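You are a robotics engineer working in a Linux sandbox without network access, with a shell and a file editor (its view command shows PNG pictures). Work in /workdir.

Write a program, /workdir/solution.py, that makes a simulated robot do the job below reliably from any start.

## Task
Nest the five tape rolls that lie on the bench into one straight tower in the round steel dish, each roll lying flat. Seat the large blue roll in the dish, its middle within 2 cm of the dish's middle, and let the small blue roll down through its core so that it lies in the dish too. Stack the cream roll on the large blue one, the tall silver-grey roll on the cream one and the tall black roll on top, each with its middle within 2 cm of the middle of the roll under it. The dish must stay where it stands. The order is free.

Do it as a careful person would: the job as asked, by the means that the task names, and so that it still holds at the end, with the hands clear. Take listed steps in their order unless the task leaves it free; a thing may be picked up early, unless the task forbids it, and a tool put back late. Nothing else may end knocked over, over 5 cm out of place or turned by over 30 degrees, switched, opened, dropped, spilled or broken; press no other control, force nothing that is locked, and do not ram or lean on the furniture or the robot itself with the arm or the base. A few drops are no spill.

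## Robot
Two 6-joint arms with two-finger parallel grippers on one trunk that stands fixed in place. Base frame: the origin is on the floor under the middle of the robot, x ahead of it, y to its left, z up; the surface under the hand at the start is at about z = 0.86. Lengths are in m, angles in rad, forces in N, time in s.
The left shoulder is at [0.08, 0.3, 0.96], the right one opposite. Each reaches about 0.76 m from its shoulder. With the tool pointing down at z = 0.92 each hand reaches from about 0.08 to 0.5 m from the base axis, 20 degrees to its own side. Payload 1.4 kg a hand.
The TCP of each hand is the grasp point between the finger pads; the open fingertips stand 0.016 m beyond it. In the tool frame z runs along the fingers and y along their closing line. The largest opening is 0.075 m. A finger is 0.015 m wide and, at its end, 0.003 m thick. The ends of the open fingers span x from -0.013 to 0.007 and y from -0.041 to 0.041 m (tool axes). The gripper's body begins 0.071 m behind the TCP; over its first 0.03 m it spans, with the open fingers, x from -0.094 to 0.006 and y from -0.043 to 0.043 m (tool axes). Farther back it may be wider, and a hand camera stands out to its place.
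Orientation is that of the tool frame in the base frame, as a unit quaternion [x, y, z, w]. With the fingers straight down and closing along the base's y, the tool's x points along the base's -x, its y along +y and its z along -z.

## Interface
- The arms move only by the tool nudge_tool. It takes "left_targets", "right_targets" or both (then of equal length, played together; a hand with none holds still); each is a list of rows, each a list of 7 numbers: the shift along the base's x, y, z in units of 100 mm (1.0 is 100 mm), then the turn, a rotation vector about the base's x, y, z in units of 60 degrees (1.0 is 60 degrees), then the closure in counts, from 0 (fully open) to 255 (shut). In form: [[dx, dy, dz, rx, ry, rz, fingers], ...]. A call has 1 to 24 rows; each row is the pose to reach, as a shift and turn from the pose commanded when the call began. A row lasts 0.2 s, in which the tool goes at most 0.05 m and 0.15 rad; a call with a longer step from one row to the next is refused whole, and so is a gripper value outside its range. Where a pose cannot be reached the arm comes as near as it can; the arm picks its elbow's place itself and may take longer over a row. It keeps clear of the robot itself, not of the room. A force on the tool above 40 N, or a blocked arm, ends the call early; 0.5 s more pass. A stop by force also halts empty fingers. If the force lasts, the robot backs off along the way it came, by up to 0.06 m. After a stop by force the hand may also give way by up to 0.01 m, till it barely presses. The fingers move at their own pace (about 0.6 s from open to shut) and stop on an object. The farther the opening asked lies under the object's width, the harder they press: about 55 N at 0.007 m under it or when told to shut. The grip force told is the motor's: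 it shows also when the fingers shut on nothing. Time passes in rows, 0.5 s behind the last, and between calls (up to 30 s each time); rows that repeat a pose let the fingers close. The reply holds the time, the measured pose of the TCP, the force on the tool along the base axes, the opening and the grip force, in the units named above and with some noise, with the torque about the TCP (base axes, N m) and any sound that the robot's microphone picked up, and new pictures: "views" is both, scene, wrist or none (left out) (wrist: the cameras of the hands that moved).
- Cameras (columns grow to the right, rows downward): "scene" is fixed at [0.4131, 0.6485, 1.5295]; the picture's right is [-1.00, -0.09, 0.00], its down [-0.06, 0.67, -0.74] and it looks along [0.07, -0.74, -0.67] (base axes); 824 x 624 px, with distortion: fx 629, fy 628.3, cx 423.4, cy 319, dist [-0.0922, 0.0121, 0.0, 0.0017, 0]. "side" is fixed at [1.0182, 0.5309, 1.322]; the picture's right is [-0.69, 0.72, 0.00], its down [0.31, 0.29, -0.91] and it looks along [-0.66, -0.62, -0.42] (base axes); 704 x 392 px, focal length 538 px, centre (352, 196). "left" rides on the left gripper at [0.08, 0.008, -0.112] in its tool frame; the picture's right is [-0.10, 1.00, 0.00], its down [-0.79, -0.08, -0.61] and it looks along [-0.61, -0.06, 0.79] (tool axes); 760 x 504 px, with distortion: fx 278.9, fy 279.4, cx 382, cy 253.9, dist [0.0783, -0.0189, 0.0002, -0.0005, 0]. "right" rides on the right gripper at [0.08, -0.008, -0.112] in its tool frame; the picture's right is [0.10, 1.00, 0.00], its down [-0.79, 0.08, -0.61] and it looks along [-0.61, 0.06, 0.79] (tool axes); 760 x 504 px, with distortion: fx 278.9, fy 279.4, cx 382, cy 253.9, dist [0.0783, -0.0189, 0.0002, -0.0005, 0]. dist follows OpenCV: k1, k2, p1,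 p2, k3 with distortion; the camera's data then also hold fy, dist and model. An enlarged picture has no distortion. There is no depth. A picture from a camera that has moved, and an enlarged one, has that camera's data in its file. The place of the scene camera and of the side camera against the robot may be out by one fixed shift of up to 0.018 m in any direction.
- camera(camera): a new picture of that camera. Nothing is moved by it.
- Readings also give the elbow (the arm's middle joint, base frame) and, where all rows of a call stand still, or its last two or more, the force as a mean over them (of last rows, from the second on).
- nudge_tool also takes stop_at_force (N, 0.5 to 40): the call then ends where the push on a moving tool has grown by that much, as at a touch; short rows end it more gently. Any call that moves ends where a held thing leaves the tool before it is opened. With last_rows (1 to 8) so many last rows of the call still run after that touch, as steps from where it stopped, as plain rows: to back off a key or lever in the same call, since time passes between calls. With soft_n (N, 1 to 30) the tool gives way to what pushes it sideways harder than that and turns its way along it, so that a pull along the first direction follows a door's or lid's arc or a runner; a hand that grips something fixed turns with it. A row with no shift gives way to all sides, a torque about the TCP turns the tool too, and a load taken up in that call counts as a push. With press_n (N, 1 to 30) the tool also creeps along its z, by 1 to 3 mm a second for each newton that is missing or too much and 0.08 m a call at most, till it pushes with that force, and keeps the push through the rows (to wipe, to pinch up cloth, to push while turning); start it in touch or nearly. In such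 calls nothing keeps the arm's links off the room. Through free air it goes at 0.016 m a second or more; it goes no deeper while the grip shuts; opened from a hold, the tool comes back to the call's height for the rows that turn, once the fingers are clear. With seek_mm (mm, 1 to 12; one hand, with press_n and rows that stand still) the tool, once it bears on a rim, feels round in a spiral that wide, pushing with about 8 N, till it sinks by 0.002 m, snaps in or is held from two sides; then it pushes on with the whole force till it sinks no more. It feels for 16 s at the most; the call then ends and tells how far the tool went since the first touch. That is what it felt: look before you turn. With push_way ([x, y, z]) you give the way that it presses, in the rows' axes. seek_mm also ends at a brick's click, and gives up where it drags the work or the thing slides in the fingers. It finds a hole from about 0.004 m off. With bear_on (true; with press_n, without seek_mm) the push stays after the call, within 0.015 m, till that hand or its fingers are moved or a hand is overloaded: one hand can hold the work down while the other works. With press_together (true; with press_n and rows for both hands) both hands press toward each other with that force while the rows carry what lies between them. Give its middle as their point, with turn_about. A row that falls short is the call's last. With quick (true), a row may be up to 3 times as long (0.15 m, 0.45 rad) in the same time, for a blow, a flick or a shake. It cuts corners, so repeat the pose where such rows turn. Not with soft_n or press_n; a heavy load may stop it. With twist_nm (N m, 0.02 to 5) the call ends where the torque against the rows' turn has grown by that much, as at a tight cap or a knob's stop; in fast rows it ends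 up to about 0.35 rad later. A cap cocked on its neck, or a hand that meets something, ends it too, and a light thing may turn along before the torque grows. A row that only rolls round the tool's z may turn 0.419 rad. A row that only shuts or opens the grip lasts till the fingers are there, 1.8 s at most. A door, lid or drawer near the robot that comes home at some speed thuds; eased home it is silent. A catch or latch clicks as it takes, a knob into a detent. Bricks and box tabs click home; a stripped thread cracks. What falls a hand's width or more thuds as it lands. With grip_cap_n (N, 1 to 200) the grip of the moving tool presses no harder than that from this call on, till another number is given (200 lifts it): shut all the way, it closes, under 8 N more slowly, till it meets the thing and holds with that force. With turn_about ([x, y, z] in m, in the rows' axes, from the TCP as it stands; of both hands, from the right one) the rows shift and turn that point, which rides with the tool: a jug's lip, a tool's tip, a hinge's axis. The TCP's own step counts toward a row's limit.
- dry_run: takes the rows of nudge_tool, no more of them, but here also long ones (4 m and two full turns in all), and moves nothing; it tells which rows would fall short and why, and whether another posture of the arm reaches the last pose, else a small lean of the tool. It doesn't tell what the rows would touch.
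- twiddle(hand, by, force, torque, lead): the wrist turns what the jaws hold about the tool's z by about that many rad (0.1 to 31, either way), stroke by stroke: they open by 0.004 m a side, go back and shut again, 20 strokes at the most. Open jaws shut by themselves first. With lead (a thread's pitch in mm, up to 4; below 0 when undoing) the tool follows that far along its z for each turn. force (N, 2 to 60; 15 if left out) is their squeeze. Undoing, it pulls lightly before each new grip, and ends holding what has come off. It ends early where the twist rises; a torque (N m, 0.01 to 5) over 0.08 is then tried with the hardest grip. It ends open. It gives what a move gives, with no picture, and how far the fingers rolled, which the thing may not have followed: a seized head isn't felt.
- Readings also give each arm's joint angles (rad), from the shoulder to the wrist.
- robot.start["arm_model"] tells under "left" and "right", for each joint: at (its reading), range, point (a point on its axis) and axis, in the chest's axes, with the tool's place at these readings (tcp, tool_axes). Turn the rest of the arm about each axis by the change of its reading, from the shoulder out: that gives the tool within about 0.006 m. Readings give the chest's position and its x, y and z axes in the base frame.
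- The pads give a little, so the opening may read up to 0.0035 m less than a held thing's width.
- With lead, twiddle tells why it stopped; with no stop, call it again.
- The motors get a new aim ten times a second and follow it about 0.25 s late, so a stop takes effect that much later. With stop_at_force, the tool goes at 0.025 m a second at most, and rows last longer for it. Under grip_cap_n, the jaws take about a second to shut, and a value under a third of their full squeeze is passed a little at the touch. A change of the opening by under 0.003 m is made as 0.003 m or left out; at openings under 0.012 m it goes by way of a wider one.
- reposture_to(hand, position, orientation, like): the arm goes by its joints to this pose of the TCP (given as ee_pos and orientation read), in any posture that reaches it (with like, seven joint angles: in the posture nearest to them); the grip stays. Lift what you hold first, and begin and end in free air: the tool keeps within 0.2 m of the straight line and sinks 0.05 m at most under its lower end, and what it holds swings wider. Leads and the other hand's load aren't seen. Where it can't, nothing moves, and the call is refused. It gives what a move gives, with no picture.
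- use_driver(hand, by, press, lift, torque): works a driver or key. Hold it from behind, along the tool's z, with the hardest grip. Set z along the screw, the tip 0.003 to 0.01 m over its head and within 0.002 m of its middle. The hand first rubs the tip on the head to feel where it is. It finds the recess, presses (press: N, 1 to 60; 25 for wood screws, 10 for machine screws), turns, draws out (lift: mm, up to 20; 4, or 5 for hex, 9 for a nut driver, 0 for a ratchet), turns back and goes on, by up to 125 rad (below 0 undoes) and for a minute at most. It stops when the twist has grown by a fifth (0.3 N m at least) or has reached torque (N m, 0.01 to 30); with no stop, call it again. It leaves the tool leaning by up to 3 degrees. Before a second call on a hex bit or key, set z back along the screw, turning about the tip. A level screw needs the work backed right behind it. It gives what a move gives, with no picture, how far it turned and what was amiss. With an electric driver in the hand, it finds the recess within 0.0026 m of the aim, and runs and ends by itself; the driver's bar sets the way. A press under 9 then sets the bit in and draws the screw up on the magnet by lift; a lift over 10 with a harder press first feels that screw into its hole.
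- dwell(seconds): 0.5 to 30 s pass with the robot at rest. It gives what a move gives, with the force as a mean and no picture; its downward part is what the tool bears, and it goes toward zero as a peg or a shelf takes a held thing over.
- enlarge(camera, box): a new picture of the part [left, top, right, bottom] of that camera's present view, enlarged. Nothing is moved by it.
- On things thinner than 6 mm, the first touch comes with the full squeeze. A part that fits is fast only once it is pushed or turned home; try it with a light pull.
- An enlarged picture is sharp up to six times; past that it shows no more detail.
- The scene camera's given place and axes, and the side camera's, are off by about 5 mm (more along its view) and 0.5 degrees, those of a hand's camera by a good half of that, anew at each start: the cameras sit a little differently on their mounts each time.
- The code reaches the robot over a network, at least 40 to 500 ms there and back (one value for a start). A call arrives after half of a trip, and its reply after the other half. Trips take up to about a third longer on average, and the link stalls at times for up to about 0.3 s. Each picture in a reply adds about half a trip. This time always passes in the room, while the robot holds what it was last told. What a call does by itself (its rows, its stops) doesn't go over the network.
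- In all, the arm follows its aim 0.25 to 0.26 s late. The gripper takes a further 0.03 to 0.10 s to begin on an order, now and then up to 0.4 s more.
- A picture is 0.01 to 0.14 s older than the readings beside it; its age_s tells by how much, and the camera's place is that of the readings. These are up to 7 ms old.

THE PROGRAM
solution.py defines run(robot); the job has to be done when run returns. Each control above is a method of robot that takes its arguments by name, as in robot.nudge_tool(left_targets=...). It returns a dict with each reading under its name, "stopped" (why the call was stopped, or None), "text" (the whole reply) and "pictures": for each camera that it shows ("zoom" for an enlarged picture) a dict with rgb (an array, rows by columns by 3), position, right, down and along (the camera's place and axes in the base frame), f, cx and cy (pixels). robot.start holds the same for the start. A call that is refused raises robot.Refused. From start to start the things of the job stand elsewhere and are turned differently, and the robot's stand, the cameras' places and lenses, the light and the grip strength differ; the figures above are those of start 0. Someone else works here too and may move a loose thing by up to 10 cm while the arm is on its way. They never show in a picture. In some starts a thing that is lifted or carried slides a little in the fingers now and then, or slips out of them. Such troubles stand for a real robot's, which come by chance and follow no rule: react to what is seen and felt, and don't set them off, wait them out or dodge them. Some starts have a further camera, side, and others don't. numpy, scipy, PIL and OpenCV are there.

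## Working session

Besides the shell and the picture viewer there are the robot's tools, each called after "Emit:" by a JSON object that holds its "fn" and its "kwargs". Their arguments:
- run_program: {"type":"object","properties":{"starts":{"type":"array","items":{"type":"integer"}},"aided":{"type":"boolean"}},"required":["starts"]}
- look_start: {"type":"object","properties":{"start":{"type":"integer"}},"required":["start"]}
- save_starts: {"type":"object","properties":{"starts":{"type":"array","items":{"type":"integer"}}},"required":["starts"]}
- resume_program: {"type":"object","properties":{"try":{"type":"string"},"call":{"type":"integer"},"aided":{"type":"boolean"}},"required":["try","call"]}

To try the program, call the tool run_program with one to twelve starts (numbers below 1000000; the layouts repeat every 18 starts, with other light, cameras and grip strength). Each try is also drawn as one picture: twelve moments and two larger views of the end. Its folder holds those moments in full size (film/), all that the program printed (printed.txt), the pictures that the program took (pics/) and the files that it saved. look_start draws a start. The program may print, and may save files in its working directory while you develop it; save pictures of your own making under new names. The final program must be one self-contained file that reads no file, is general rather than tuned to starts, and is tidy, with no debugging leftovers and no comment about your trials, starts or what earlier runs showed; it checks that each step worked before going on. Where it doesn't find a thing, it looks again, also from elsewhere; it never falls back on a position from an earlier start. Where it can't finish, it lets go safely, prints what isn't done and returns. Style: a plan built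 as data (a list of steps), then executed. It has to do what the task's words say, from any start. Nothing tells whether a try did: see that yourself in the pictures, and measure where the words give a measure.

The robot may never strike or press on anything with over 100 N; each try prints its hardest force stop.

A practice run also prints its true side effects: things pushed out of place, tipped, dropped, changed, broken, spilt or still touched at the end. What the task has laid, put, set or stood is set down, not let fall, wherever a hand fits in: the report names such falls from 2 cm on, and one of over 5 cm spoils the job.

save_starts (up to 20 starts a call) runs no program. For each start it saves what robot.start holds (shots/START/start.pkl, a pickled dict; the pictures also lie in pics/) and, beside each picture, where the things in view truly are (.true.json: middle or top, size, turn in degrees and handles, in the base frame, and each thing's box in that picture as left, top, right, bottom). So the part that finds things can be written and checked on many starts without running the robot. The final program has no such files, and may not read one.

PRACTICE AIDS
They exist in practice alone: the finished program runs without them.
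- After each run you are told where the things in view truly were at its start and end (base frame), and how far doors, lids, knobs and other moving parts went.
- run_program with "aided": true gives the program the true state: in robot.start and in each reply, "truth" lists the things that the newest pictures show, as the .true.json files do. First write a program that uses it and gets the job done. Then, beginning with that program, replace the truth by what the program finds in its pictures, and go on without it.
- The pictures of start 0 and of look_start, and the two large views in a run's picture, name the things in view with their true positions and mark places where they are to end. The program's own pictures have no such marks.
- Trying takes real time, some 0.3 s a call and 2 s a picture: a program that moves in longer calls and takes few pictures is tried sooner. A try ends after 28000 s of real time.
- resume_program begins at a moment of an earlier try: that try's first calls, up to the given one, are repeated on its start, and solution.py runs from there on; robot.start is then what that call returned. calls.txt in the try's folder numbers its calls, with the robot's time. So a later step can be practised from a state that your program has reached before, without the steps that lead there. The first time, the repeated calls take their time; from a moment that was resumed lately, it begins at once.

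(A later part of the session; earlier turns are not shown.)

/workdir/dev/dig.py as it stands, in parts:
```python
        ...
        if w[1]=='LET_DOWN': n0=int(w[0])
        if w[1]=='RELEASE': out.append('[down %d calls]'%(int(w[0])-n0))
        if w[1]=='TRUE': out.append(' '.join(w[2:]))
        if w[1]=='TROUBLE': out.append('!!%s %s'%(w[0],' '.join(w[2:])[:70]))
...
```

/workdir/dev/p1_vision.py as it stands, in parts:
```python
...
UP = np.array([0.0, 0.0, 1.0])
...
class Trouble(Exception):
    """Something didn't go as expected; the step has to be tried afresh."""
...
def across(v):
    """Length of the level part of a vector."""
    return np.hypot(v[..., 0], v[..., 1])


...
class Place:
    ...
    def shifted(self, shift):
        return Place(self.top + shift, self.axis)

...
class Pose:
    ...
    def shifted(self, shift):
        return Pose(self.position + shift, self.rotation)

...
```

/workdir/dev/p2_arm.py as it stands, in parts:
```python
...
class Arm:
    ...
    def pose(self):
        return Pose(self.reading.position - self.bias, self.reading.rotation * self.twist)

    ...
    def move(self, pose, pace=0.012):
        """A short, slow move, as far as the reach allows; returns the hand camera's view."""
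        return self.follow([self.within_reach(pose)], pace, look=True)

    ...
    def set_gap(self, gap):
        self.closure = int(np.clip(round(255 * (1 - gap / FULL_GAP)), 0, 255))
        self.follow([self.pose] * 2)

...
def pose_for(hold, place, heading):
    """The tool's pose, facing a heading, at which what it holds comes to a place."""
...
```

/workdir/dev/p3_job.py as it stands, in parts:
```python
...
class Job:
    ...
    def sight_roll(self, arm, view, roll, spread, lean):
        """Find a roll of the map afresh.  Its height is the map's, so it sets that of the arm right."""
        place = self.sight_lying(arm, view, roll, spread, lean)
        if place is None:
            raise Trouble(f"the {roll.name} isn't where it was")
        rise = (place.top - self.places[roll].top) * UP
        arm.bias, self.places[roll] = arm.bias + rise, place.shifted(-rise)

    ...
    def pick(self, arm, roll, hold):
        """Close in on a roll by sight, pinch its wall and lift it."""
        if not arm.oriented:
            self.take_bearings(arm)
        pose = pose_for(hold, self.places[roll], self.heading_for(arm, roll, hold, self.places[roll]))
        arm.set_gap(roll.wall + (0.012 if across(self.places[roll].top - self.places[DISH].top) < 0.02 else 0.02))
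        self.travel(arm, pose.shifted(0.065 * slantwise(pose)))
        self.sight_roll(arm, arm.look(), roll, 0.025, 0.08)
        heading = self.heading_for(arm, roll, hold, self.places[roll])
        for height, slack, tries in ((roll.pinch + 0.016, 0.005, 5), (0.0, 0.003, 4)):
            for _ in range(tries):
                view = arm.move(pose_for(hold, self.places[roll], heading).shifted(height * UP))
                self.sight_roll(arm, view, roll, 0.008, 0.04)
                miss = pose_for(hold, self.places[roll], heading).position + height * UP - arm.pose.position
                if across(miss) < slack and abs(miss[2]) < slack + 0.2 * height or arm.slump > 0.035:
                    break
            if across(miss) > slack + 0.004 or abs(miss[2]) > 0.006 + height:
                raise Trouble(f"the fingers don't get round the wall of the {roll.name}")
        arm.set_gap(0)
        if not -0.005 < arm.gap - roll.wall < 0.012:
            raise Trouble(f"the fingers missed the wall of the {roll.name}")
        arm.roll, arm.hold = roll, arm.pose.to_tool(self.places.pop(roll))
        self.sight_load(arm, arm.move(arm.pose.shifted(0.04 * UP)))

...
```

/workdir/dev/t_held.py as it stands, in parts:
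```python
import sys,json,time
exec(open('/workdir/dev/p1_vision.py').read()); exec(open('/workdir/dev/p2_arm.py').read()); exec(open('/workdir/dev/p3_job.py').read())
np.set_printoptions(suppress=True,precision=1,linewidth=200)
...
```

Emit:
{"fn": "run_program", "kwargs": {"starts": [18,19,20,21,22,24,25,26,27,28], "aided": true}}

```text
start 18: the program ran to its end; ended at 334 s after 161 calls; force stops 0; side effects: none; picture: runs/017_start18/film.png
truly, at the start (base frame, m): masking tape middle [0.469, -0.22, 0.872], turned -84.0 degrees; screw dish middle [0.529, 0.066, 0.881], turned -74.0 degrees; insulating tape middle [0.649, -0.248, 0.869], turned -144.0 degrees; masking tape middle [0.466, 0.264, 0.872], turned -89.0 degrees; duct tape middle [0.61, 0.28, 0.884], turned -90.0 degrees; duct tape middle [0.542, -0.375, 0.884], turned -81.0 degrees; 3 x 10 mm flange screw middle [0.735, -0.173, 0.863], turned 41.0 degrees; push rivet middle [0.724, -0.144, 0.863], turned -37.0 degrees; wire basket middle [0.535, 0.59, 0.897], turned -90.0 degrees; drip tray middle [0.535, 0.59, 0.868], turned -90.0 degrees; thin panel nut middle [0.739, -0.148, 0.861], turned -72.0 degrees; 3.5 x 8 mm mushroom head screw middle [0.749, -0.153, 0.863], turned -58.0 degrees; 3.5 x 10 mm tapping screw middle [0.717, -0.079, 0.862], turned 167.0 degrees; universal joint middle [0.756, -0.141, 0.867], turned 86.0 degrees; 3 x 8 mm tapping screw middle [0.702, -0.048, 0.862], turned 169.0 degrees; 4.5 x 6 mm washer screw middle [0.747, -0.117, 0.866], turned -127.0 degrees
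truly, at the end (base frame, m): masking tape middle [0.534, 0.067, 0.886], turned -34.0 degrees; screw dish middle [0.529, 0.066, 0.881], turned -74.0 degrees; insulating tape middle [0.538, 0.072, 0.883], turned -152.0 degrees; masking tape middle [0.535, 0.065, 0.911], turned -130.0 degrees; duct tape middle [0.536, 0.065, 0.948], turned -112.0 degrees; duct tape middle [0.538, 0.068, 0.996], turned -56.0 degrees; wire basket middle [0.535, 0.59, 0.897], turned -90.0 degrees; drip tray middle [0.535, 0.59, 0.868], turned -90.0 degrees
truly, parts that move: joint cross turns from -40 (shut) to 40 (open) degrees: -30.9 at the start, -30.9 to -30.9 on the way, -30.9 at the end; bath start key slides from 0 (shut) to 2 (open) mm: -0 at the start, -0 to -0 on the way, -0 at the end; bath lid turns from 0 (shut) to 100 (open) degrees: -0 at the start, -0 to -0 on the way, -0 at the end; bath timer turns from -45 (shut) to 45 (open) degrees: 0 at the start, 0 to 0 on the way, 0 at the end; input selector turns from -55 (shut) to 55 (open) degrees: -55 at the start, -55 to -55 on the way, -55 at the end; volume knob turns from -135 (shut) to 135 (open) degrees: -135 at the start, -135 to -135 on the way, -135 at the end; test key slides from 0 (shut) to 2 (open) mm: -0 at the start, -0 to -0 on the way, -0 at the end
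The tower stands in the dish.

start 19: the program ran to its end; ended at 413 s after 202 calls; force stops 0; side effects: none; picture: runs/017_start19/film.png
truly, at the start (base frame, m): masking tape middle [0.477, -0.072, 0.872], turned -84.0 degrees; screw dish middle [0.518, 0.163, 0.881], turned -17.0 degrees; insulating tape middle [0.618, -0.034, 0.869], turned -98.0 degrees; masking tape middle [0.475, 0.326, 0.872], turned -4.0 degrees; duct tape middle [0.61, 0.38, 0.884], turned -90.0 degrees; duct tape middle [0.517, -0.343, 0.884], turned 82.0 degrees; drive pulley middle [0.7, 0.235, 0.867], turned -90.0 degrees; felt oil applicator middle [0.48, -0.61, 0.886], turned -90.0 degrees; brass gear middle [0.73, 0.29, 0.866], turned -90.0 degrees; sponge middle [0.71, 0.43, 0.876]; stripped tape transport middle [0.715, 0.15, 0.868], turned -87.0 degrees; input selector middle [0.725, -0.47, 0.891], turned to -55.0 degrees (shut -55.0, open 55.0); nylon pinion middle [0.76, 0.225, 0.866], turned -90.0 degrees; flat screwdriver middle [0.675, -0.58, 0.875], turned -87.0 degrees; 3 x 6 mm tapping screw middle [0.708, 0.064, 0.862], turned -98.0 degrees; 3 x 8 mm tapping screw middle [0.702, 0.052, 0.862], turned 169.0 degrees
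truly, at the end (base frame, m): masking tape middle [0.517, 0.161, 0.886], turned -75.0 degrees; screw dish middle [0.518, 0.163, 0.881], turned -17.0 degrees; insulating tape middle [0.524, 0.162, 0.883], turned -81.0 degrees; masking tape middle [0.512, 0.158, 0.911], turned -9.0 degrees; duct tape middle [0.518, 0.157, 0.948], turned -116.0 degrees; duct tape middle [0.516, 0.156, 0.996], turned 154.0 degrees; felt oil applicator middle [0.48, -0.61, 0.886], turned -90.0 degrees
truly, parts that move: input selector turns from -55 (shut) to 55 (open) degrees: -55 at the start, -55 to -55 on the way, -55 at the end; volume knob turns from -135 (shut) to 135 (open) degrees: -135 at the start, -135 to -135 on the way, -135 at the end; bath lid turns from 0 (shut) to 100 (open) degrees: -0 at the start, -0 to -0 on the way, -0 at the end; bath timer turns from -45 (shut) to 45 (open) degrees: 0 at the start, 0 to 0 on the way, 0 at the end; bath start key slides from 0 (shut) to 2 (open) mm: -0 at the start, -0 to -0 on the way, -0 at the end; joint yoke turns from -40 (shut) to 40 (open) degrees: 2.2 at the start, 2.2 to 2.2 on the way, 2.2 at the end
Setback: the right arm was stopped: stopped in row 7 (right hand): the held thing left the tool; the commanded pose is now the measured one.
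The tower stands in the dish.

start 20: the program ran to its end; ended at 565 s after 278 calls; force stops 0; side effects: none; picture: runs/017_start20/film.png
truly, at the start (base frame, m): masking tape middle [0.484, -0.099, 0.872], turned -93.0 degrees; screw dish middle [0.54, 0.05, 0.881], turned -90.0 degrees; insulating tape middle [0.662, -0.19, 0.869], turned 24.0 degrees; masking tape middle [0.468, 0.245, 0.872], turned -10.0 degrees; duct tape middle [0.61, 0.33, 0.884], turned -90.0 degrees; duct tape middle [0.672, -0.35, 0.884], turned 20.0 degrees; felt oil applicator middle [0.48, -0.66, 0.886], turned -90.0 degrees; 3 x 10 mm flange screw middle [0.735, -0.123, 0.863], turned 41.0 degrees; 3 x 8 mm flange screw middle [0.724, -0.082, 0.863], turned 158.0 degrees; 3 x 8 mm tapping screw middle [0.702, -0.055, 0.862], turned -12.0 degrees; input selector middle [0.725, -0.52, 0.891], turned to -55.0 degrees (shut -55.0, open 55.0); thin panel nut middle [0.739, -0.098, 0.861], turned -72.0 degrees; 3 x 4 mm tapping screw middle [0.722, -0.071, 0.863], turned -90.0 degrees; 3 x 6 mm flange screw middle [0.705, -0.038, 0.862], turned 58.0 degrees; 3.5 x 8 mm mushroom head screw middle [0.749, -0.103, 0.863], turned -58.0 degrees; 3 x 6 mm countersunk screw middle [0.698, -0.023, 0.862], turned 124.0 degrees
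truly, at the end (base frame, m): masking tape middle [0.543, 0.048, 0.886], turned -75.0 degrees; screw dish middle [0.54, 0.05, 0.881], turned -90.0 degrees; insulating tape middle [0.546, 0.054, 0.883], turned -6.0 degrees; masking tape middle [0.549, 0.044, 0.911], turned -16.0 degrees; duct tape middle [0.546, 0.043, 0.948], turned -122.0 degrees; duct tape middle [0.551, 0.045, 0.996], turned 98.0 degrees; felt oil applicator middle [0.48, -0.66, 0.886], turned -90.0 degrees; wire basket middle [0.535, 0.64, 0.897], turned -90.0 degrees; drip tray middle [0.535, 0.64, 0.868], turned -90.0 degrees
truly, parts that move: input selector turns from -55 (shut) to 55 (open) degrees: -55 at the start, -55 to -55 on the way, -55 at the end; bath start key slides from 0 (shut) to 2 (open) mm: -0 at the start, -0 to -0 on the way, -0 at the end; outer nylon roller turns from 0 (shut) to 360 (open) degrees: 0 at the start, 0 to 0 on the way, 0 at the end; test key slides from 0 (shut) to 2 (open) mm: -0 at the start, -0 to -0 on the way, -0 at the end
Setback: the left arm was stopped: stopped in row 7 (left hand): the held thing left the tool; the commanded pose is now the measured one.
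Setback: the fingers don't get round the wall of the large blue roll.
Setback: the left arm was stopped: stopped in row 7 (left hand): the held thing left the tool; the commanded pose is now the measured one.
Setback: the left arm was stopped: stopped in row 7 (left hand): the held thing left the tool; the commanded pose is now the measured one.
Setback: the right arm was stopped: stopped in row 7 (right hand): the held thing left the tool; the commanded pose is now the measured one.
Setback: the right arm was stopped: stopped in row 7 (right hand): the held thing left the tool; the commanded pose is now the measured one.
The tower stands in the dish.

start 21: the program ran to its end; ended at 357 s after 184 calls; force stops 0; side effects: none; picture: runs/017_start21/film.png
truly, at the start (base frame, m): masking tape middle [0.511, -0.157, 0.872], turned 46.0 degrees; screw dish middle [0.542, 0.09, 0.881], turned -135.0 degrees; insulating tape middle [0.666, -0.198, 0.869], turned -105.0 degrees; masking tape middle [0.502, 0.315, 0.872], turned -18.0 degrees; duct tape middle [0.66, 0.33, 0.884], turned -90.0 degrees; duct tape middle [0.592, -0.315, 0.884], turned 8.0 degrees; drive pulley middle [0.75, 0.185, 0.867], turned -90.0 degrees; sponge middle [0.76, 0.38, 0.876]; felt oil applicator middle [0.53, -0.66, 0.886], turned -90.0 degrees; wire basket middle [0.585, 0.64, 0.897], turned -90.0 degrees; brass gear middle [0.78, 0.24, 0.866], turned -90.0 degrees; drip tray middle [0.585, 0.64, 0.868], turned -90.0 degrees; stripped tape transport middle [0.765, 0.1, 0.868], turned -87.0 degrees; 3 x 10 mm flange screw middle [0.785, -0.123, 0.863], turned 41.0 degrees; 3 x 8 mm tapping screw middle [0.767, -0.084, 0.862], turned 15.0 degrees;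 push rivet middle [0.774, -0.094, 0.863], turned -37.0 degrees
truly, at the end (base frame, m): masking tape middle [0.543, 0.094, 0.886], turned 59.0 degrees; screw dish middle [0.542, 0.09, 0.881], turned -135.0 degrees; insulating tape middle [0.544, 0.092, 0.883], turned -65.0 degrees; masking tape middle [0.542, 0.091, 0.911], turned -55.0 degrees; duct tape middle [0.546, 0.087, 0.948], turned -101.0 degrees; duct tape middle [0.547, 0.09, 0.996], turned 31.0 degrees
truly, parts that move: input selector turns from -55 (shut) to 55 (open) degrees: -55 at the start, -55 to -55 on the way, -55 at the end; bath start key slides from 0 (shut) to 2 (open) mm: -0 at the start, -0 to -0 on the way, -0 at the end; volume knob turns from -135 (shut) to 135 (open) degrees: -135 at the start, -135 to -135 on the way, -135 at the end; test key slides from 0 (shut) to 2 (open) mm: -0 at the start, -0 to -0 on the way, -0 at the end
Setback: the fingers don't get round the wall of the large blue roll.
The tower stands in the dish.

start 22: the program ran to its end; ended at 340 s after 183 calls; force stops 0; side effects: none; picture: runs/017_start22/film.png
truly, at the start (base frame, m): masking tape middle [0.36, -0.114, 0.872], turned 160.0 degrees; screw dish middle [0.44, 0.05, 0.881], turned -90.0 degrees; insulating tape middle [0.553, -0.097, 0.869], turned -160.0 degrees; masking tape middle [0.415, 0.254, 0.872], turned -17.0 degrees; duct tape middle [0.457, 0.416, 0.884], turned 171.0 degrees; duct tape middle [0.568, -0.252, 0.884], turned -127.0 degrees; sponge middle [0.61, 0.38, 0.876]; drive pulley middle [0.6, 0.185, 0.867], turned -90.0 degrees; brass gear middle [0.63, 0.24, 0.866], turned -90.0 degrees; nylon pinion middle [0.66, 0.175,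 0.866], turned -90.0 degrees; stripped tape transport middle [0.615, 0.1, 0.868], turned -87.0 degrees; 3 x 10 mm flange screw middle [0.635, -0.123, 0.863], turned 41.0 degrees; 3 x 8 mm tapping screw middle [0.644, -0.13, 0.862], turned -37.0 degrees; push rivet middle [0.624, -0.094, 0.863], turned -37.0 degrees; 2.5 x 4 mm tapping screw middle [0.631, -0.099, 0.863], turned -90.0 degrees; 2.5 x 4 mm tapping screw middle [0.624, -0.09, 0.863], turned -90.0 degrees
truly, at the end (base frame, m): masking tape middle [0.444, 0.046, 0.886], turned -177.0 degrees; screw dish middle [0.44, 0.05, 0.881], turned -90.0 degrees; insulating tape middle [0.445, 0.053, 0.883], turned -131.0 degrees; masking tape middle [0.442, 0.044, 0.911], turned -13.0 degrees; duct tape middle [0.443, 0.043, 0.948], turned 122.0 degrees; duct tape middle [0.438, 0.04, 0.996], turned -78.0 degrees; sponge middle [0.61, 0.38, 0.876]; wire basket middle [0.435, 0.64, 0.897], turned -90.0 degrees; drive pulley middle [0.6, 0.185, 0.867], turned -90.0 degrees; drip tray middle [0.435, 0.64, 0.868], turned -90.0 degrees; brass gear middle [0.63, 0.24, 0.866], turned -90.0 degrees; felt oil applicator middle [0.38, -0.66, 0.886], turned -90.0 degrees; 3 x 10 mm flange screw middle [0.635, -0.123, 0.863], turned 41.0 degrees; push rivet middle [0.624, -0.094, 0.863], turned -37.0 degrees; bath start key middle [0.598, 0.565, 0.901], slid to -0.0 (shut 0.0, open 0.002); stripped tape transport middle [0.615, 0.1, 0.868], turned -87.0 degrees
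truly, parts that move: input selector turns from -55 (shut) to 55 (open) degrees: -55 at the start, -55 to -55 on the way, -55 at the end; bath start key slides from 0 (shut) to 2 (open) mm: -0 at the start, -0 to -0 on the way, -0 at the end; bath lid turns from 0 (shut) to 100 (open) degrees: -0 at the start, -0 to -0 on the way, -0 at the end; bath timer turns from -45 (shut) to 45 (open) degrees: 0 at the start, 0 to 0 on the way, 0 at the end
Setback: the left arm was stopped: stopped in row 7 (left hand): the held thing left the tool; the commanded pose is now the measured one.
Setback: the cream roll isn't where it was.
The tower stands in the dish.

start 24: the program ran to its end; ended at 357 s after 182 calls; force stops 0; side effects: none; picture: runs/017_start24/film.png
truly, at the start (base frame, m): masking tape middle [0.448, -0.143, 0.872], turned 174.0 degrees; screw dish middle [0.511, 0.123, 0.881], turned 5.0 degrees; insulating tape middle [0.496, -0.026, 0.869], turned -171.0 degrees; masking tape middle [0.455, 0.336, 0.872], turned 141.0 degrees; duct tape middle [0.61, 0.38, 0.884], turned -90.0 degrees; duct tape middle [0.605, -0.323, 0.884], turned -129.0 degrees; felt oil applicator middle [0.48, -0.61, 0.886], turned -90.0 degrees; input selector middle [0.725, -0.47, 0.891], turned to -55.0 degrees (shut -55.0, open 55.0); flat screwdriver middle [0.675, -0.58, 0.875], turned -87.0 degrees; drive pulley middle [0.7, 0.235, 0.867], turned -90.0 degrees; tin of oiled felt middle [0.58, -0.655, 0.866], turned -90.0 degrees; volume knob middle [0.725, -0.535, 0.891], turned to -135.0 degrees (shut -135.0, open 135.0); 3 x 10 mm flange screw middle [0.735, -0.073, 0.863], turned 41.0 degrees; 3 x 8 mm tapping screw middle [0.744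, -0.08, 0.862], turned -37.0 degrees; push rivet middle [0.724, -0.044, 0.863], turned -37.0 degrees; 3 x 8 mm tapping screw middle [0.717, -0.034, 0.862], turned 15.0 degrees
truly, at the end (base frame, m): masking tape middle [0.514, 0.127, 0.886], turned -156.0 degrees; screw dish middle [0.511, 0.123, 0.881], turned 5.0 degrees; insulating tape middle [0.513, 0.121, 0.883], turned -153.0 degrees; masking tape middle [0.517, 0.127, 0.911], turned 114.0 degrees; duct tape middle [0.515, 0.124, 0.948], turned -118.0 degrees; duct tape middle [0.516, 0.124, 0.996], turned -87.0 degrees; felt oil applicator middle [0.48, -0.61, 0.886], turned -90.0 degrees
truly, parts that move: input selector turns from -55 (shut) to 55 (open) degrees: -55 at the start, -55 to -55 on the way, -55 at the end; volume knob turns from -135 (shut) to 135 (open) degrees: -135 at the start, -135 to -135 on the way, -135 at the end; bath start key slides from 0 (shut) to 2 (open) mm: -0 at the start, -0 to -0 on the way, -0 at the end; bath lid turns from 0 (shut) to 100 (open) degrees: -0 at the start, -0 to -0 on the way, -0 at the end; bath timer turns from -45 (shut) to 45 (open) degrees: 0 at the start, 0 to 0 on the way, 0 at the end; test key slides from 0 (shut) to 2 (open) mm: -0 at the start, -0 to -0 on the way, -0 at the end; outer nylon roller turns from 0 (shut) to 360 (open) degrees: 0 at the start, 0 to 0 on the way, 0 at the end; joint yoke turns from -40 (shut) to 40 (open) degrees: 2.2 at the start, 2.2 to 2.2 on the way, 2.2 at the end
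The tower stands in the dish.

start 25: the program ran to its end; ended at 301 s after 154 calls; force stops 0; side effects: none; picture: runs/017_start25/film.png
truly, at the start (base frame, m): masking tape middle [0.484, -0.289, 0.872], turned 14.0 degrees; screw dish middle [0.497, -0.024, 0.881], turned -84.0 degrees; insulating tape middle [0.595, -0.153, 0.869], turned -2.0 degrees; masking tape middle [0.471, 0.188, 0.872], turned 122.0 degrees; duct tape middle [0.526, 0.374, 0.884], turned -69.0 degrees; duct tape middle [0.674, -0.29, 0.884], turned -32.0 degrees; felt oil applicator middle [0.48, -0.71, 0.886], turned -90.0 degrees; sponge middle [0.71, 0.33, 0.876]; wire basket middle [0.535, 0.59, 0.897], turned -90.0 degrees; drip tray middle [0.535, 0.59, 0.868], turned -90.0 degrees; tin of oiled felt middle [0.58, -0.755, 0.866], turned -90.0 degrees; drive pulley middle [0.7, 0.135, 0.867], turned -90.0 degrees; brass gear middle [0.73, 0.19, 0.866], turned -90.0 degrees; flat screwdriver middle [0.675, -0.68, 0.875], turned -87.0 degrees; bath start key middle [0.698, 0.515, 0.901], slid to -0.0 (shut 0.0, open 0.002); input selector middle [0.725, -0.57, 0.891], turned to -55.0 degrees (shut -55.0, open 55.0)
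truly, at the end (base frame, m): masking tape middle [0.496, -0.019, 0.886], turned 47.0 degrees; screw dish middle [0.497, -0.024, 0.881], turned -84.0 degrees; insulating tape middle [0.499, -0.021, 0.883], turned 8.0 degrees; masking tape middle [0.496, -0.022, 0.911], turned 85.0 degrees; duct tape middle [0.497, -0.025, 0.948], turned -101.0 degrees; duct tape middle [0.496, -0.024, 0.996], turned -5.0 degrees; wire basket middle [0.535, 0.59, 0.897], turned -90.0 degrees; drip tray middle [0.535, 0.59, 0.868], turned -90.0 degrees
truly, parts that move: bath start key slides from 0 (shut) to 2 (open) mm: -0 at the start, -0 to -0 on the way, -0 at the end; input selector turns from -55 (shut) to 55 (open) degrees: -55 at the start, -55 to -55 on the way, -55 at the end; vice screw bar turns from 0 (shut) to 200 (open) degrees: 0 at the start, 0 to 0 on the way, 0 at the end; vice jaw slides from 0 (shut) to 80 (open) mm: 0 at the start, 0 to 0 on the way, 0 at the end; volume knob turns from -135 (shut) to 135 (open) degrees: -135 at the start, -135 to -135 on the way, -135 at the end; bath timer turns from -45 (shut) to 45 (open) degrees: 0 at the start, 0 to 0 on the way, 0 at the end; bath lid turns from 0 (shut) to 100 (open) degrees: -0 at the start, -0 to -0 on the way, -0 at the end
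The tower stands in the dish.

start 26: the program ran to its end; ended at 311 s after 159 calls; force stops 0; side effects: none; picture: runs/017_start26/film.png
truly, at the start (base frame, m): masking tape middle [0.455, -0.183, 0.872], turned -180.0 degrees; screw dish middle [0.513, -0.001, 0.881], turned -47.0 degrees; insulating tape middle [0.623, -0.195, 0.869], turned -124.0 degrees; masking tape middle [0.468, 0.207, 0.872], turned -175.0 degrees; duct tape middle [0.503, 0.357, 0.884], turned 23.0 degrees; duct tape middle [0.642, -0.431, 0.884], turned 85.0 degrees; sponge middle [0.71, 0.33, 0.876]; wire basket middle [0.535, 0.59, 0.897], turned -90.0 degrees; drip tray middle [0.535, 0.59, 0.868], turned -90.0 degrees; drive pulley middle [0.7, 0.135, 0.867], turned -90.0 degrees; brass gear middle [0.73, 0.19, 0.866], turned -90.0 degrees; 3 x 10 mm flange screw middle [0.735, -0.173, 0.863], turned 41.0 degrees; 3 x 8 mm tapping screw middle [0.717, -0.134, 0.862], turned 15.0 degrees; push rivet middle [0.724, -0.144, 0.863], turned -37.0 degrees; 3 x 8 mm tapping screw middle [0.702, -0.105, 0.862], turned -12.0 degrees; 3 x 8 mm flange screw middle [0.724, -0.132, 0.863], turned 158.0 degrees
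truly, at the end (base frame, m): masking tape middle [0.514, 0.001, 0.886], turned -166.0 degrees; screw dish middle [0.513, -0.001, 0.881], turned -47.0 degrees; insulating tape middle [0.515, -0.001, 0.883], turned -108.0 degrees; masking tape middle [0.512, 0.001, 0.911], turned 148.0 degrees; duct tape middle [0.512, -0.001, 0.948], turned -5.0 degrees; duct tape middle [0.508, -0.004, 0.996], turned 135.0 degrees; wire basket middle [0.535, 0.59, 0.897], turned -90.0 degrees; drip tray middle [0.535, 0.59, 0.868], turned -90.0 degrees
truly, parts that move: bath start key slides from 0 (shut) to 2 (open) mm: -0 at the start, -0 to -0 on the way, -0 at the end; bath timer turns from -45 (shut) to 45 (open) degrees: 0 at the start, 0 to 0 on the way, 0 at the end; bath lid turns from 0 (shut) to 100 (open) degrees: -0 at the start, -0 to -0 on the way, -0 at the end; input selector turns from -55 (shut) to 55 (open) degrees: -55 at the start, -55 to -55 on the way, -55 at the end; test key slides from 0 (shut) to 2 (open) mm: -0 at the start, -0 to -0 on the way, -0 at the end; outer nylon roller turns from 0 (shut) to 360 (open) degrees: 0 at the start, 0 to 0 on the way, 0 at the end
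The tower stands in the dish.

start 27: the program ran to its end; ended at 300 s after 154 calls; force stops 0; side effects: none; picture: runs/017_start27/film.png
truly, at the start (base frame, m): masking tape middle [0.395, -0.149, 0.872], turned 174.0 degrees; screw dish middle [0.495, 0.034, 0.881], turned 86.0 degrees; insulating tape middle [0.546, -0.22, 0.869], turned 146.0 degrees; masking tape middle [0.473, 0.23, 0.872], turned -89.0 degrees; duct tape middle [0.48, 0.38, 0.884], turned 127.0 degrees; duct tape middle [0.597, -0.354, 0.884], turned 59.0 degrees; push rivet middle [0.674, -0.094, 0.863], turned -37.0 degrees; 3 x 8 mm tapping screw middle [0.667, -0.084, 0.862], turned 15.0 degrees; 3 x 8 mm flange screw middle [0.674, -0.082, 0.863], turned 158.0 degrees; input selector middle [0.675, -0.52, 0.891], turned to -55.0 degrees (shut -55.0, open 55.0); 3 x 8 mm tapping screw middle [0.652, -0.055, 0.862], turned -12.0 degrees; thin panel nut middle [0.689, -0.098, 0.861], turned -72.0 degrees; 3 x 4 mm tapping screw middle [0.672, -0.071, 0.863], turned -90.0 degrees; 2.5 x 8 mm tapping screw middle [0.686, -0.09, 0.863], turned -49.0 degrees; felt oil applicator middle [0.43, -0.66, 0.886], turned -90.0 degrees; 3.5 x 8 mm mushroom head screw middle [0.699, -0.103, 0.863], turned -58.0 degrees
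truly, at the end (base frame, m): masking tape middle [0.493, 0.038, 0.886], turned -172.0 degrees; screw dish middle [0.495, 0.034, 0.881], turned 86.0 degrees; insulating tape middle [0.494, 0.035, 0.883], turned 174.0 degrees; masking tape middle [0.491, 0.037, 0.911], turned -89.0 degrees; duct tape middle [0.492, 0.036, 0.948], turned 76.0 degrees; duct tape middle [0.49, 0.038, 0.996], turned 101.0 degrees; felt oil applicator middle [0.43, -0.66, 0.886], turned -90.0 degrees; wire basket middle [0.485, 0.64, 0.897], turned -90.0 degrees; drip tray middle [0.485, 0.64, 0.868], turned -90.0 degrees; sponge middle [0.66, 0.38, 0.876]; drive pulley middle [0.65, 0.185, 0.867], turned -90.0 degrees
truly, parts that move: input selector turns from -55 (shut) to 55 (open) degrees: -55 at the start, -55 to -55 on the way, -55 at the end; joint cross turns from -40 (shut) to 40 (open) degrees: -30.9 at the start, -30.9 to -30.9 on the way, -30.9 at the end; joint yoke turns from -40 (shut) to 40 (open) degrees: 2.2 at the start, 2.2 to 2.2 on the way, 2.2 at the end; bath start key slides from 0 (shut) to 2 (open) mm: -0 at the start, -0 to -0 on the way, -0 at the end; bath timer turns from -45 (shut) to 45 (open) degrees: 0 at the start, 0 to 0 on the way, 0 at the end; bath lid turns from 0 (shut) to 100 (open) degrees: -0 at the start, -0 to -0 on the way, -0 at the end; outer nylon roller turns from 0 (shut) to 360 (open) degrees: 0 at the start, 0 to 0 on the way, 0 at the end; test key slides from 0 (shut) to 2 (open) mm: -0 at the start, -0 to -0 on the way, -0 at the end
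The tower stands in the dish.

start 28: the program ran to its end; ended at 382 s after 196 calls; force stops 0; side effects: none; picture: runs/017_start28/film.png
truly, at the start (base frame, m): masking tape middle [0.486, -0.16, 0.872], turned -157.0 degrees; screw dish middle [0.543, 0.119, 0.881], turned 166.0 degrees; insulating tape middle [0.635, -0.096, 0.869], turned 23.0 degrees; masking tape middle [0.449, 0.285, 0.872], turned 10.0 degrees; duct tape middle [0.586, 0.444, 0.884], turned 79.0 degrees; duct tape middle [0.677, -0.234, 0.884], turned -80.0 degrees; felt oil applicator middle [0.48, -0.61, 0.886], turned -90.0 degrees; input selector middle [0.725, -0.47, 0.891], turned to -55.0 degrees (shut -55.0, open 55.0); flat screwdriver middle [0.675, -0.58, 0.875], turned -87.0 degrees; drive pulley middle [0.7, 0.235, 0.867], turned -90.0 degrees; tin of oiled felt middle [0.58, -0.655, 0.866], turned -90.0 degrees; volume knob middle [0.725, -0.535, 0.891], turned to -135.0 degrees (shut -135.0, open 135.0); 3 x 10 mm flange screw middle [0.735, -0.073, 0.863], turned 41.0 degrees; 3 x 8 mm tapping screw middle [0.717, -0.034, 0.862], turned 15.0 degrees; 3 x 8 mm flange screw middle [0.724, -0.032, 0.863], turned 158.0 degrees; brass gear middle [0.73, 0.29, 0.866], turned -90.0 degrees
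truly, at the end (base frame, m): masking tape middle [0.543, 0.122, 0.886], turned -120.0 degrees; screw dish middle [0.543, 0.119, 0.881], turned 166.0 degrees; insulating tape middle [0.549, 0.117, 0.883], turned 50.0 degrees; masking tape middle [0.544, 0.121, 0.911], turned -11.0 degrees; duct tape middle [0.545, 0.118, 0.948], turned 39.0 degrees; duct tape middle [0.549, 0.119, 0.996], turned -2.0 degrees; felt oil applicator middle [0.48, -0.61, 0.886], turned -90.0 degrees
truly, parts that move: input selector turns from -55 (shut) to 55 (open) degrees: -55 at the start, -55 to -55 on the way, -55 at the end; volume knob turns from -135 (shut) to 135 (open) degrees: -135 at the start, -135 to -135 on the way, -135 at the end; bath start key slides from 0 (shut) to 2 (open) mm: -0 at the start, -0 to -0 on the way, -0 at the end; bath lid turns from 0 (shut) to 100 (open) degrees: -0 at the start, -0 to -0 on the way, -0 at the end; bath timer turns from -45 (shut) to 45 (open) degrees: 0 at the start, 0 to 0 on the way, 0 at the end; test key slides from 0 (shut) to 2 (open) mm: -0 at the start, -0 to -0 on the way, -0 at the end; outer nylon roller turns from 0 (shut) to 360 (open) degrees: 0 at the start, 0 to 0 on the way, 0 at the end; joint yoke turns from -40 (shut) to 40 (open) degrees: 2.2 at the start, 2.2 to 2.2 on the way, 2.2 at the end
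Setback: the silver-grey roll isn't where it was.
The tower stands in the dish.
```

```bash
cd /workdir && sed -i "s/if w\[1\]=='TRUE': out.append(' '.join(w\[2:\]))/if w[1]=='TRUE' and (int(re.findall(r'-?\\\\d+',w[2]+' 0 0')[1])>4 or w[4]!='n1'): out.append(' '.join(w[2:]))/; s/if w\[1\]=='RELEASE': out.append/if w[1]=='RELEASE' and int(w[0])-n0>8: out.append/; s/out.append('\\\\n  %s %s %s%s:'/out.append('| %s %s %s%s'/" dev/dig.py && sed -i 's/if m\[6\]==.NO. or e<0.72/if m[6]=="NO" or e<0.70/' dev/dig.py && python3 dev/dig.py '017_*' | sed 's/the [a-z]* arm was stopped: stopped in row \([0-9]*\) ([a-z]* hand): the held thing/SLIP\1/g' | cut -c1-1100
```

```text
017_start18 | 11 large r35 | 46 small r45 jump#40(large* 5 -2 -1) | 80 cream l30 | 108 silve l35 | 133 black r50
017_start19 | 11 large l30 jump#17(dish -6 -2 0) | 45 small r55 | 80 cream l30 | 108 silve l35 | 134 black r30 !!144 the right arm was stopped: stopped in row 7 (right hand): the held thi | 151 black r30 | 176 black l35
017_start20 | 11 large l30 !!20 SLIP7 | 31 large l35 !!41 the fingers don't get round the wall of the large blue roll | 51 large l35 !!62 SLIP7 | 73 large l35 !!84 SLIP7 | 95 large l35 | 127 small r40 !!136 the right arm was stopped: stopped in row 7 (right hand): the held thi | 146 small r45 !!155 the right arm was stopped: stopped in row 7 (right hand): the held thi | 165 small r45 jump#106(large* 5 -2 -0) NO#114(let_ small e0.53 c1.0 m0.4) | 198 cream l45 | 225 silve l40 | 253 black r50 NO#157(pick black e0.45 c1.0 m0.0)
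017_start21 | 11 large l45 !!22 the fingers don't get round the wall of the large blue roll | 32 large r45 | 69 small r45 | 101 cream l30 OK#70(surv dish* e0.94 c0.5 m1.1) | 127 silve l45 OK#90(surv dish* e0.93 c0.5 m1.1) | 157 black r55 OK#105(surv dish* e0.93 c0.5 m1.1)
017_start22 | 11 large l30 | 46 small r30 jump#40(large* -1 -7 -1) | 79 cream l30 !!88 SLIP7 NO#60(surv cream e0.00 c0.0 m-0.0) | 98 cream l30 NO#62(pick cream e0.00 c0.0 m-0.0) !!101 the cream roll isn't where it was NO#68(surv cream e0.00 c0.0 m-0.0) | 110 cream l30 | 135 silve l25 | 159 black r35
017_start24 | 11 large l40 | 44 small l30 | 75 cream l30 | 102 silve l30 | 127 black r30 | 156 black l35
017_start25 | 11 large r30 | 43 small r30 | 73 cream l30 | 100 silve l35 | 127 black r45
017_start26 | 11 large r30 jump#16(dish -2 -6 0) | 44 small r30 | 74 cream l30 | 102 silve l35 | 130 black r40
017_start27 | 11 large r30 | 44 small r30 | 74 cream l30 | 101 silve l30 | 125 black r45 jump#83(black -1 -0 10) jump#85(black -1 -0 11)
017_start28 | 11 large l45 | 45 small r50 | 81 cream l30 | 107 silve l30 NO#66(pick silve e0.00 c0.0 m-0.0) !!110 the silver-grey roll isn't where it was NO#69(surv silve e0.00 c0.0 m-0.0) | 117 silve l30 | 145 black r45 NO#96(let_ black e0.62 c1.0 m2.3) jump#98(black 0 0 10) | 170 black l45
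```

```bash
cd /workdir && sed -n '1,200p' runs/017_start20/log.txt | awk '$1>=13 && $1<=62' | grep -v "SURVEY\|CLEAR\|->" | sed 's/stopped in row.*/STOP/' | cut -c1-150 | grep -v "fit#.* \(dish\|cream\|silve\|black\|small\)" | head -75
```

```text
13   move l 6 ask [0 0 0] got [0 -0 0] z973 F5 gap 75.2/0  
14   move l 5 ask [0 0 0] got [-1 -1 -0] z972 F5 gap 38.0/126  
15   move l 14 ask [-12 -198 -25] got [-11 -198 -23] z949 F8 gap 38.0/126  
16   move l 6 ask [0 0 0] got [0 -0 0] z949 F9 gap 38.0/126  
16   fit#8 large e0.94 c1.0 m8.6 OK d [2 1 6] ax [-0.6  0.4] err [-12 2 7] T[484 -99 884] t0
17   move l 6 ask [4 -12 -27] got [4 -11 -24] z925 F6 gap 38.0/126  
17   fit#9 large e0.92 c1.0 m7.8 OK d [0 -1 0] ax [ 0.  -0.1] err [-12 2 1] T[484 -99 884] t0
18   move l 6 ask [1 -2 -35] got [3 -4 -37] z888 F3 gap 38.0/126  
18   fit#10 large e0.90 c1.0 m6.3 OK d [1 0 1] ax [-0.   0.1] err [-11 2 1] T[484 -99 884] t0
19   move l 5 ask [0 0 0] got [-0 -0 -0] z888 F2 gap 18.0/255  
20   move l 7 ask [0 0 40] got [-0 1 41] z929 F1 gap 0.0/255 STOP
20 TROUBLE the left arm was stopped: STOP
21   move l 5 ask [0 0 0] got [-0 -0 -0] z929 F1 gap 12.0/214  
22   move l 13 ask [-16 18 70] got [-15 17 61] z990 F5 gap 12.0/214  
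23   move l 24 ask [-162 390 -15] got [-161 388 -6] z984 F3 gap 12.0/214  
24   move l 2 ask [0 0 0] got [0 0 -0] z984 F2 gap 12.0/214  
29   fit#14 large e0.96 c1.0 m8.5 OK d [-9 1 -1] ax [ 0.3 -0.2] err [-14 1 -1] T[477 -95 884] t0
31 ROUTE large 
31 PICK left large 
32   move l 5 ask [0 0 0] got [-1 2 -0] z983 F3 gap 38.0/126  
33   move l 24 ask [167 -412 -30] got [166 -410 -26] z957 F9 gap 38.0/126  
34   move l 3 ask [0 0 0] got [0 0 0] z957 F8 gap 38.0/126  
35   move l 6 ask [0 0 0] got [0 0 0] z957 F8 gap 38.0/126  
35   fit#17 large e0.95 c1.0 m8.8 OK d [2 2 -1] ax [ 0.9 -0.4] err [-11 4 -1] T[477 -95 884] t0
36   move l 7 ask [15 -12 -36] got [12 -12 -33] z924 F5 gap 38.0/126  
36   fit#18 large e0.92 c1.0 m7.9 OK d [2 1 0] ax [0.1 0.1] err [-9 5 1] T[477 -95 884] t0
37   move l 4 ask [5 2 -2] got [3 3 -3] z920 F7 gap 38.0/126  
37   fit#19 large e0.91 c1.0 m7.5 OK d [0 0 -0] ax [-0. -0.] err [-8 5 0] T[477 -95 884] t0
38   move l 6 ask [2 -1 -30] got [3 -4 -28] z892 F2 gap 38.0/126  
38   fit#20 large e0.91 c0.9 m6.1 OK d [-0 -0 1] ax [-0.  0.] err [-9 5 1] T[477 -95 884] t0
39   move l 4 ask [-2 3 -2] got [-2 3 -5] z887 F4 gap 38.0/126  
39   fit#21 large e0.91 c0.8 m5.7 OK d [0 0 -0] ax [0. 0.] err [-9 5 0] T[477 -95 884] t0
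40   move l 4 ask [0 1 3] got [0 2 -2] z885 F2 gap 38.0/126  
40   fit#22 large e0.91 c0.9 m5.7 OK d [0 -0 1] ax [-0.   0.1] err [-8 5 1] T[477 -95 884] t0
41   move l 4 ask [0 -1 6] got [0 -1 -1] z884 F4 gap 38.0/126  
41   fit#23 large e0.90 c0.9 m5.5 OK d [-1 -0 1] ax [-0.  -0.1] err [-9 5 1] T[477 -95 884] t0
41 TROUBLE the fingers don't get round the wall of the large blue roll
42   move l 9 ask [0 0 70] got [0 0 81] z966 F8 gap 38.0/126  
43   move l 24 ask [-183 420 10] got [-184 420 4] z970 F2 gap 38.0/126  
44   move l 3 ask [0 0 0] got [0 0 0] z970 F1 gap 38.0/126  
49   fit#27 large e0.96 c1.0 m8.4 OK d [-5 -4 -1] ax [ 0.4 -0.2] err [-14 1 -1] T[477 -95 884] t0
51 ROUTE large 
51 PICK left large 
52   move l 5 ask [0 0 0] got [0 1 0] z970 F3 gap 38.0/126  
53   move l 24 ask [168 -413 -16] got [171 -410 -8] z962 F11 gap 38.0/126  
54   move l 3 ask [0 -0 0] got [-0 -0 0] z962 F7 gap 38.0/126  
55   move l 6 ask [0 0 0] got [0 0 0] z962 F7 gap 38.0/126  
55   fit#30 large e0.94 c1.0 m8.5 OK d [3 2 -1] ax [ 0.1 -0.1] err [-11 4 -1] T[477 -95 884] t0
56   move l 7 ask [11 -12 -40] got [9 -11 -39] z924 F5 gap 38.0/126  
56   fit#31 large e0.92 c1.0 m7.8 OK d [0 -0 0] ax [0.  0.1] err [-10 3 1] T[477 -95 884] t0
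57   move l 6 ask [2 -0 -33] got [4 -3 -30] z894 F2 gap 38.0/126  
57   fit#32 large e0.92 c0.9 m6.2 OK d [1 1 0] ax [ 0. -0.] err [-9 4 1] T[477 -95 884] t0
58   move l 4 ask [-1 3 -3] got [-2 3 -11] z883 F2 gap 38.0/126  
58   fit#33 large e0.92 c0.8 m5.4 OK d [0 0 0] ax [0.  0.1] err [-9 4 1] T[477 -95 884] t0
59   move l 4 ask [2 0 8] got [1 0 4] z887 F6 gap 38.0/126  
59   fit#34 large e0.91 c0.8 m5.5 OK d [0 1 -0] ax [ 0. -0.] err [-8 5 0] T[477 -95 884] t0
60   move l 4 ask [1 1 3] got [2 1 -1] z886 F6 gap 38.0/126  
60   fit#35 large e0.91 c0.9 m5.8 OK d [-0 -0 1] ax [-0.1  0.1] err [-9 5 1] T[477 -95 884] t0
61   move l 5 ask [0 0 0] got [0 0 -0] z886 F3 gap 16.8/255  
62   move l 7 ask [0 0 40] got [-2 0 33] z920 F1 gap 0.0/255 STOP
62 TROUBLE the left arm was stopped: STOP
```

```bash
cd /workdir && awk '$1>=13 && $1<=23' runs/017_start21/log.txt | cut -c1-150
```

```text
13   move l 6 ask [0 0 0] got [0 0 0] z974 F5 gap 75.0/0  
13   fit#7 dish e0.91 c1.0 m3.1 OK d [1 0 -17] ax [ 2.8 -2.6] err [0 11 -17] T[542 90 902] t0
13    -> bias [5 -4 -11] twist [ 1.3 -3.6 -0.6]
14   move l 5 ask [0 0 0] got [0 -0 0] z974 F5 gap 38.0/126  
15   move l 17 ask [63 -238 -38] got [64 -241 -33] z941 F5 gap 38.0/126  
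16   move l 6 ask [0 0 0] got [-0 -0 -0] z941 F4 gap 38.0/126  
16   fit#8 large e0.93 c1.0 m8.0 OK d [6 3 -0] ax [-0.3 -0.7] err [4 13 0] T[511 -157 884] t0
17   move l 7 ask [22 -5 -35] got [20 -8 -38] z902 F5 gap 38.0/126  
17   fit#9 large e0.90 c1.0 m6.8 OK d [3 1 2] ax [-0.3  0.3] err [7 13 3] T[511 -157 884] t0
18   move l 4 ask [5 5 6] got [5 7 -2] z900 F1 gap 38.0/126  
18   fit#10 large e0.91 c1.0 m7.1 OK d [0 -1 1] ax [-0.1  0. ] err [7 12 1] T[511 -157 884] t0
19   move l 5 ask [0 -3 -23] got [-2 0 -21] z879 F15 gap 38.0/126  
19   fit#11 large e0.93 c0.9 m5.8 OK d [-2 -0 -1] ax [-0.1 -0. ] err [6 12 -0] T[511 -157 884] t0
20   move l 4 ask [1 -3 -3] got [6 -7 5] z884 F4 gap 38.0/126  
20   fit#12 large e0.92 c0.9 m6.2 OK d [-1 -0 -1] ax [ 0.1 -0.1] err [5 12 -1] T[511 -157 884] t0
21   move l 4 ask [-6 3 -8] got [-5 3 -15] z869 F1 gap 38.0/126  
21   fit#13 large e0.92 c1.0 m3.6 OK d [-1 -0 0] ax [0. 0.] err [3 12 1] T[511 -157 884] t0
22   move l 4 ask [-2 -0 7] got [-2 1 -2] z867 F6 gap 38.0/126  
22   fit#14 large e0.91 c1.0 m3.5 OK d [-0 -0 0] ax [-0. -0.] err [3 12 1] T[511 -157 884] t0
22 TROUBLE the fingers don't get round the wall of the large blue roll
22 CLEAR_HANDS
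23   move l 12 ask [-11 9 70] got [-10 9 71] z938 F4 gap 38.0/126  
```

```bash
cd /workdir && python3 - <<'EOF'
s=open('dev/p3_job.py').read()
old=s[s.index("        for height, slack, tries in ((roll.pinch"):s.index("        arm.set_gap(0)\n")]
new='''        for height in (roll.pinch + 0.016, 0.0):
            for _ in range(5):
                view = arm.move(pose_for(hold, self.places[roll], heading).shifted(height * UP))
                self.sight_roll(arm, view, roll, 0.008, 0.04)
                miss = arm.pose.position - pose_for(hold, self.places[roll], heading).position
                aside, amiss = across(miss), abs(miss[2] - height + 0.0025)     # a little too deep does no harm
                if (aside < 0.0045 and amiss < 0.004 + 0.2 * height) or arm.slump > 0.035:
                    break
            if aside > 0.008 or amiss > 0.0065 + height:
                raise Trouble(f"the fingers don't get round the wall of the {roll.name}")
'''
s=s.replace(old,new); open('dev/p3_job.py','w').write(s)
EOF
cat > solution.py <<'EOF'
import numpy as np
def run(robot):
    np.set_printoptions(suppress=True,precision=0,linewidth=200)
    for k in range(9):
        r=robot.nudge_tool(left_targets=[[0,0,0.08,0,0,0,255]],views='wrist')
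        tr=[t for t in r.get('truth') or [] if t['name']=='masking tape' and t['centre'][1]<0]
        print('%.1f'%r['t'],np.array(r['left_ee_pos'])*1000,r['left_finger_gap'],r['left_finger_force'],[(np.array(t['centre'])*1000,t['tilt']) for t in tr],(r['stopped'] or '')[:20])
EOF
```

```text
(no output)
```

Emit:
{"fn": "resume_program", "kwargs": {"try": "017_start20", "call": 19, "aided": true}}

```text
start 20: the program ran to its end; ended at 50 s after 9 calls; force stops 0; side effects: none; picture: runs/018_start20/film.png
truly, at the start (base frame, m): masking tape middle [0.484, -0.099, 0.872], turned -93.0 degrees; screw dish middle [0.54, 0.05, 0.881], turned -90.0 degrees; insulating tape middle [0.662, -0.19, 0.869], turned 24.0 degrees; masking tape middle [0.468, 0.245, 0.872], turned -10.0 degrees; duct tape middle [0.61, 0.33, 0.884], turned -90.0 degrees; duct tape middle [0.672, -0.35, 0.884], turned 20.0 degrees; felt oil applicator middle [0.48, -0.66, 0.886], turned -90.0 degrees; 3 x 10 mm flange screw middle [0.735, -0.123, 0.863], turned 41.0 degrees; 3 x 8 mm flange screw middle [0.724, -0.082, 0.863], turned 158.0 degrees; 3 x 8 mm tapping screw middle [0.702, -0.055, 0.862], turned -12.0 degrees; input selector middle [0.725, -0.52, 0.891], turned to -55.0 degrees (shut -55.0, open 55.0); thin panel nut middle [0.739, -0.098, 0.861], turned -72.0 degrees; 3 x 4 mm tapping screw middle [0.722, -0.071, 0.863], turned -90.0 degrees; 3 x 6 mm flange screw middle [0.705, -0.038, 0.862], turned 58.0 degrees; 3.5 x 8 mm mushroom head screw middle [0.749, -0.103, 0.863], turned -58.0 degrees; 3 x 6 mm countersunk screw middle [0.698, -0.023, 0.862], turned 124.0 degrees
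truly, at the end (base frame, m): masking tape middle [0.482, -0.099, 0.872], turned -94.0 degrees; screw dish middle [0.54, 0.05, 0.881], turned -90.0 degrees; insulating tape middle [0.662, -0.19, 0.869], turned 24.0 degrees; masking tape middle [0.468, 0.245, 0.872], turned -10.0 degrees; duct tape middle [0.61, 0.33, 0.884], turned -90.0 degrees; duct tape middle [0.672, -0.35, 0.884], turned 20.0 degrees; 3 x 8 mm tapping screw middle [0.717, -0.084, 0.862], turned 15.0 degrees; 3 x 8 mm flange screw middle [0.724, -0.082, 0.863], turned 158.0 degrees; 2.5 x 4 mm tapping screw middle [0.724, -0.09, 0.863], turned -90.0 degrees; push rivet middle [0.724, -0.094, 0.863], turned -37.0 degrees; 3.5 x 10 mm tapping screw middle [0.717, -0.029, 0.862], turned 167.0 degrees; 2.5 x 4 mm tapping screw middle [0.731, -0.099, 0.863], turned -90.0 degrees; 3 x 10 mm flange screw middle [0.735, -0.123, 0.863], turned 41.0 degrees; thin panel nut middle [0.739, -0.098, 0.861], turned -72.0 degrees; thin panel nut middle [0.724, -0.006, 0.861], turned -70.0 degrees; 3 x 8 mm tapping screw middle [0.744, -0.13, 0.862], turned -37.0 degrees
truly, parts that move: input selector turns from -55 (shut) to 55 (open) degrees: -55 at the start, -55 to -55 on the way, -55 at the end
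40.9 [ 436. -113.  890.] 0.018 54.0 [(array([481., -98., 875.]), 1)] 
41.9 [ 436. -112.  897.] 0.018 53.9 [(array([480., -98., 881.]), 1)] 
42.9 [ 437. -114.  909.] 0.02 1.7 [(array([ 481., -100.,  887.]), 7)] 
44.2 [ 438. -114.  911.] 0.0 41.4 [(array([482., -99., 872.]), 0)] stopped in row 1 (le
45.2 [ 438. -114.  919.] 0.0 41.6 [(array([482., -99., 872.]), 0)] 
46.4 [ 437. -113.  928.] 0.0 41.3 [(array([482., -99., 872.]), 0)] 
47.4 [ 438. -114.  939.] 0.0 41.4 [(array([482., -99., 872.]), 0)] 
48.4 [ 438. -114.  947.] 0.0 41.8 [(array([482., -99., 872.]), 0)] 
49.4 [ 438. -114.  955.] 0.0 41.5 [(array([482., -99., 872.]), 0)]
```

```bash
cd /workdir && grep -h "held thing left" runs/0{08,09,12,16,17}_*/log.txt | grep move | awk '{print $3,$4,$6,$7,$8}' | sort | uniq -c; for d in runs/01[267]_*; do ls $d/pics | grep -q "000_side" || echo -n "${d#runs/} "; done; echo "<- no side"; grep -h -c "" runs/017_*/calls.txt | tr '\n' ' '; grep -l "side" runs/01[267]_*/pics/*.json 2>/dev/null | head -3; ls runs/01[267]_*/pics | grep "side.png" | grep -v "^000" | wc -l
```

```text
      1 l 14 [8 167 123]
      1 l 18 [22 -272 43]
      4 l 7 [0 0 40]
      1 l 9 [0 0 23]
      1 r 13 [-51 160 46]
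      1 r 15 [-16 -208 -58]
      1 r 18 [-68 269 -6]
      1 r 22 [-144 320 113]
      3 r 7 [0 0 40]
<- no side
161 202 278 184 183 182 154 159 154 196 0
```

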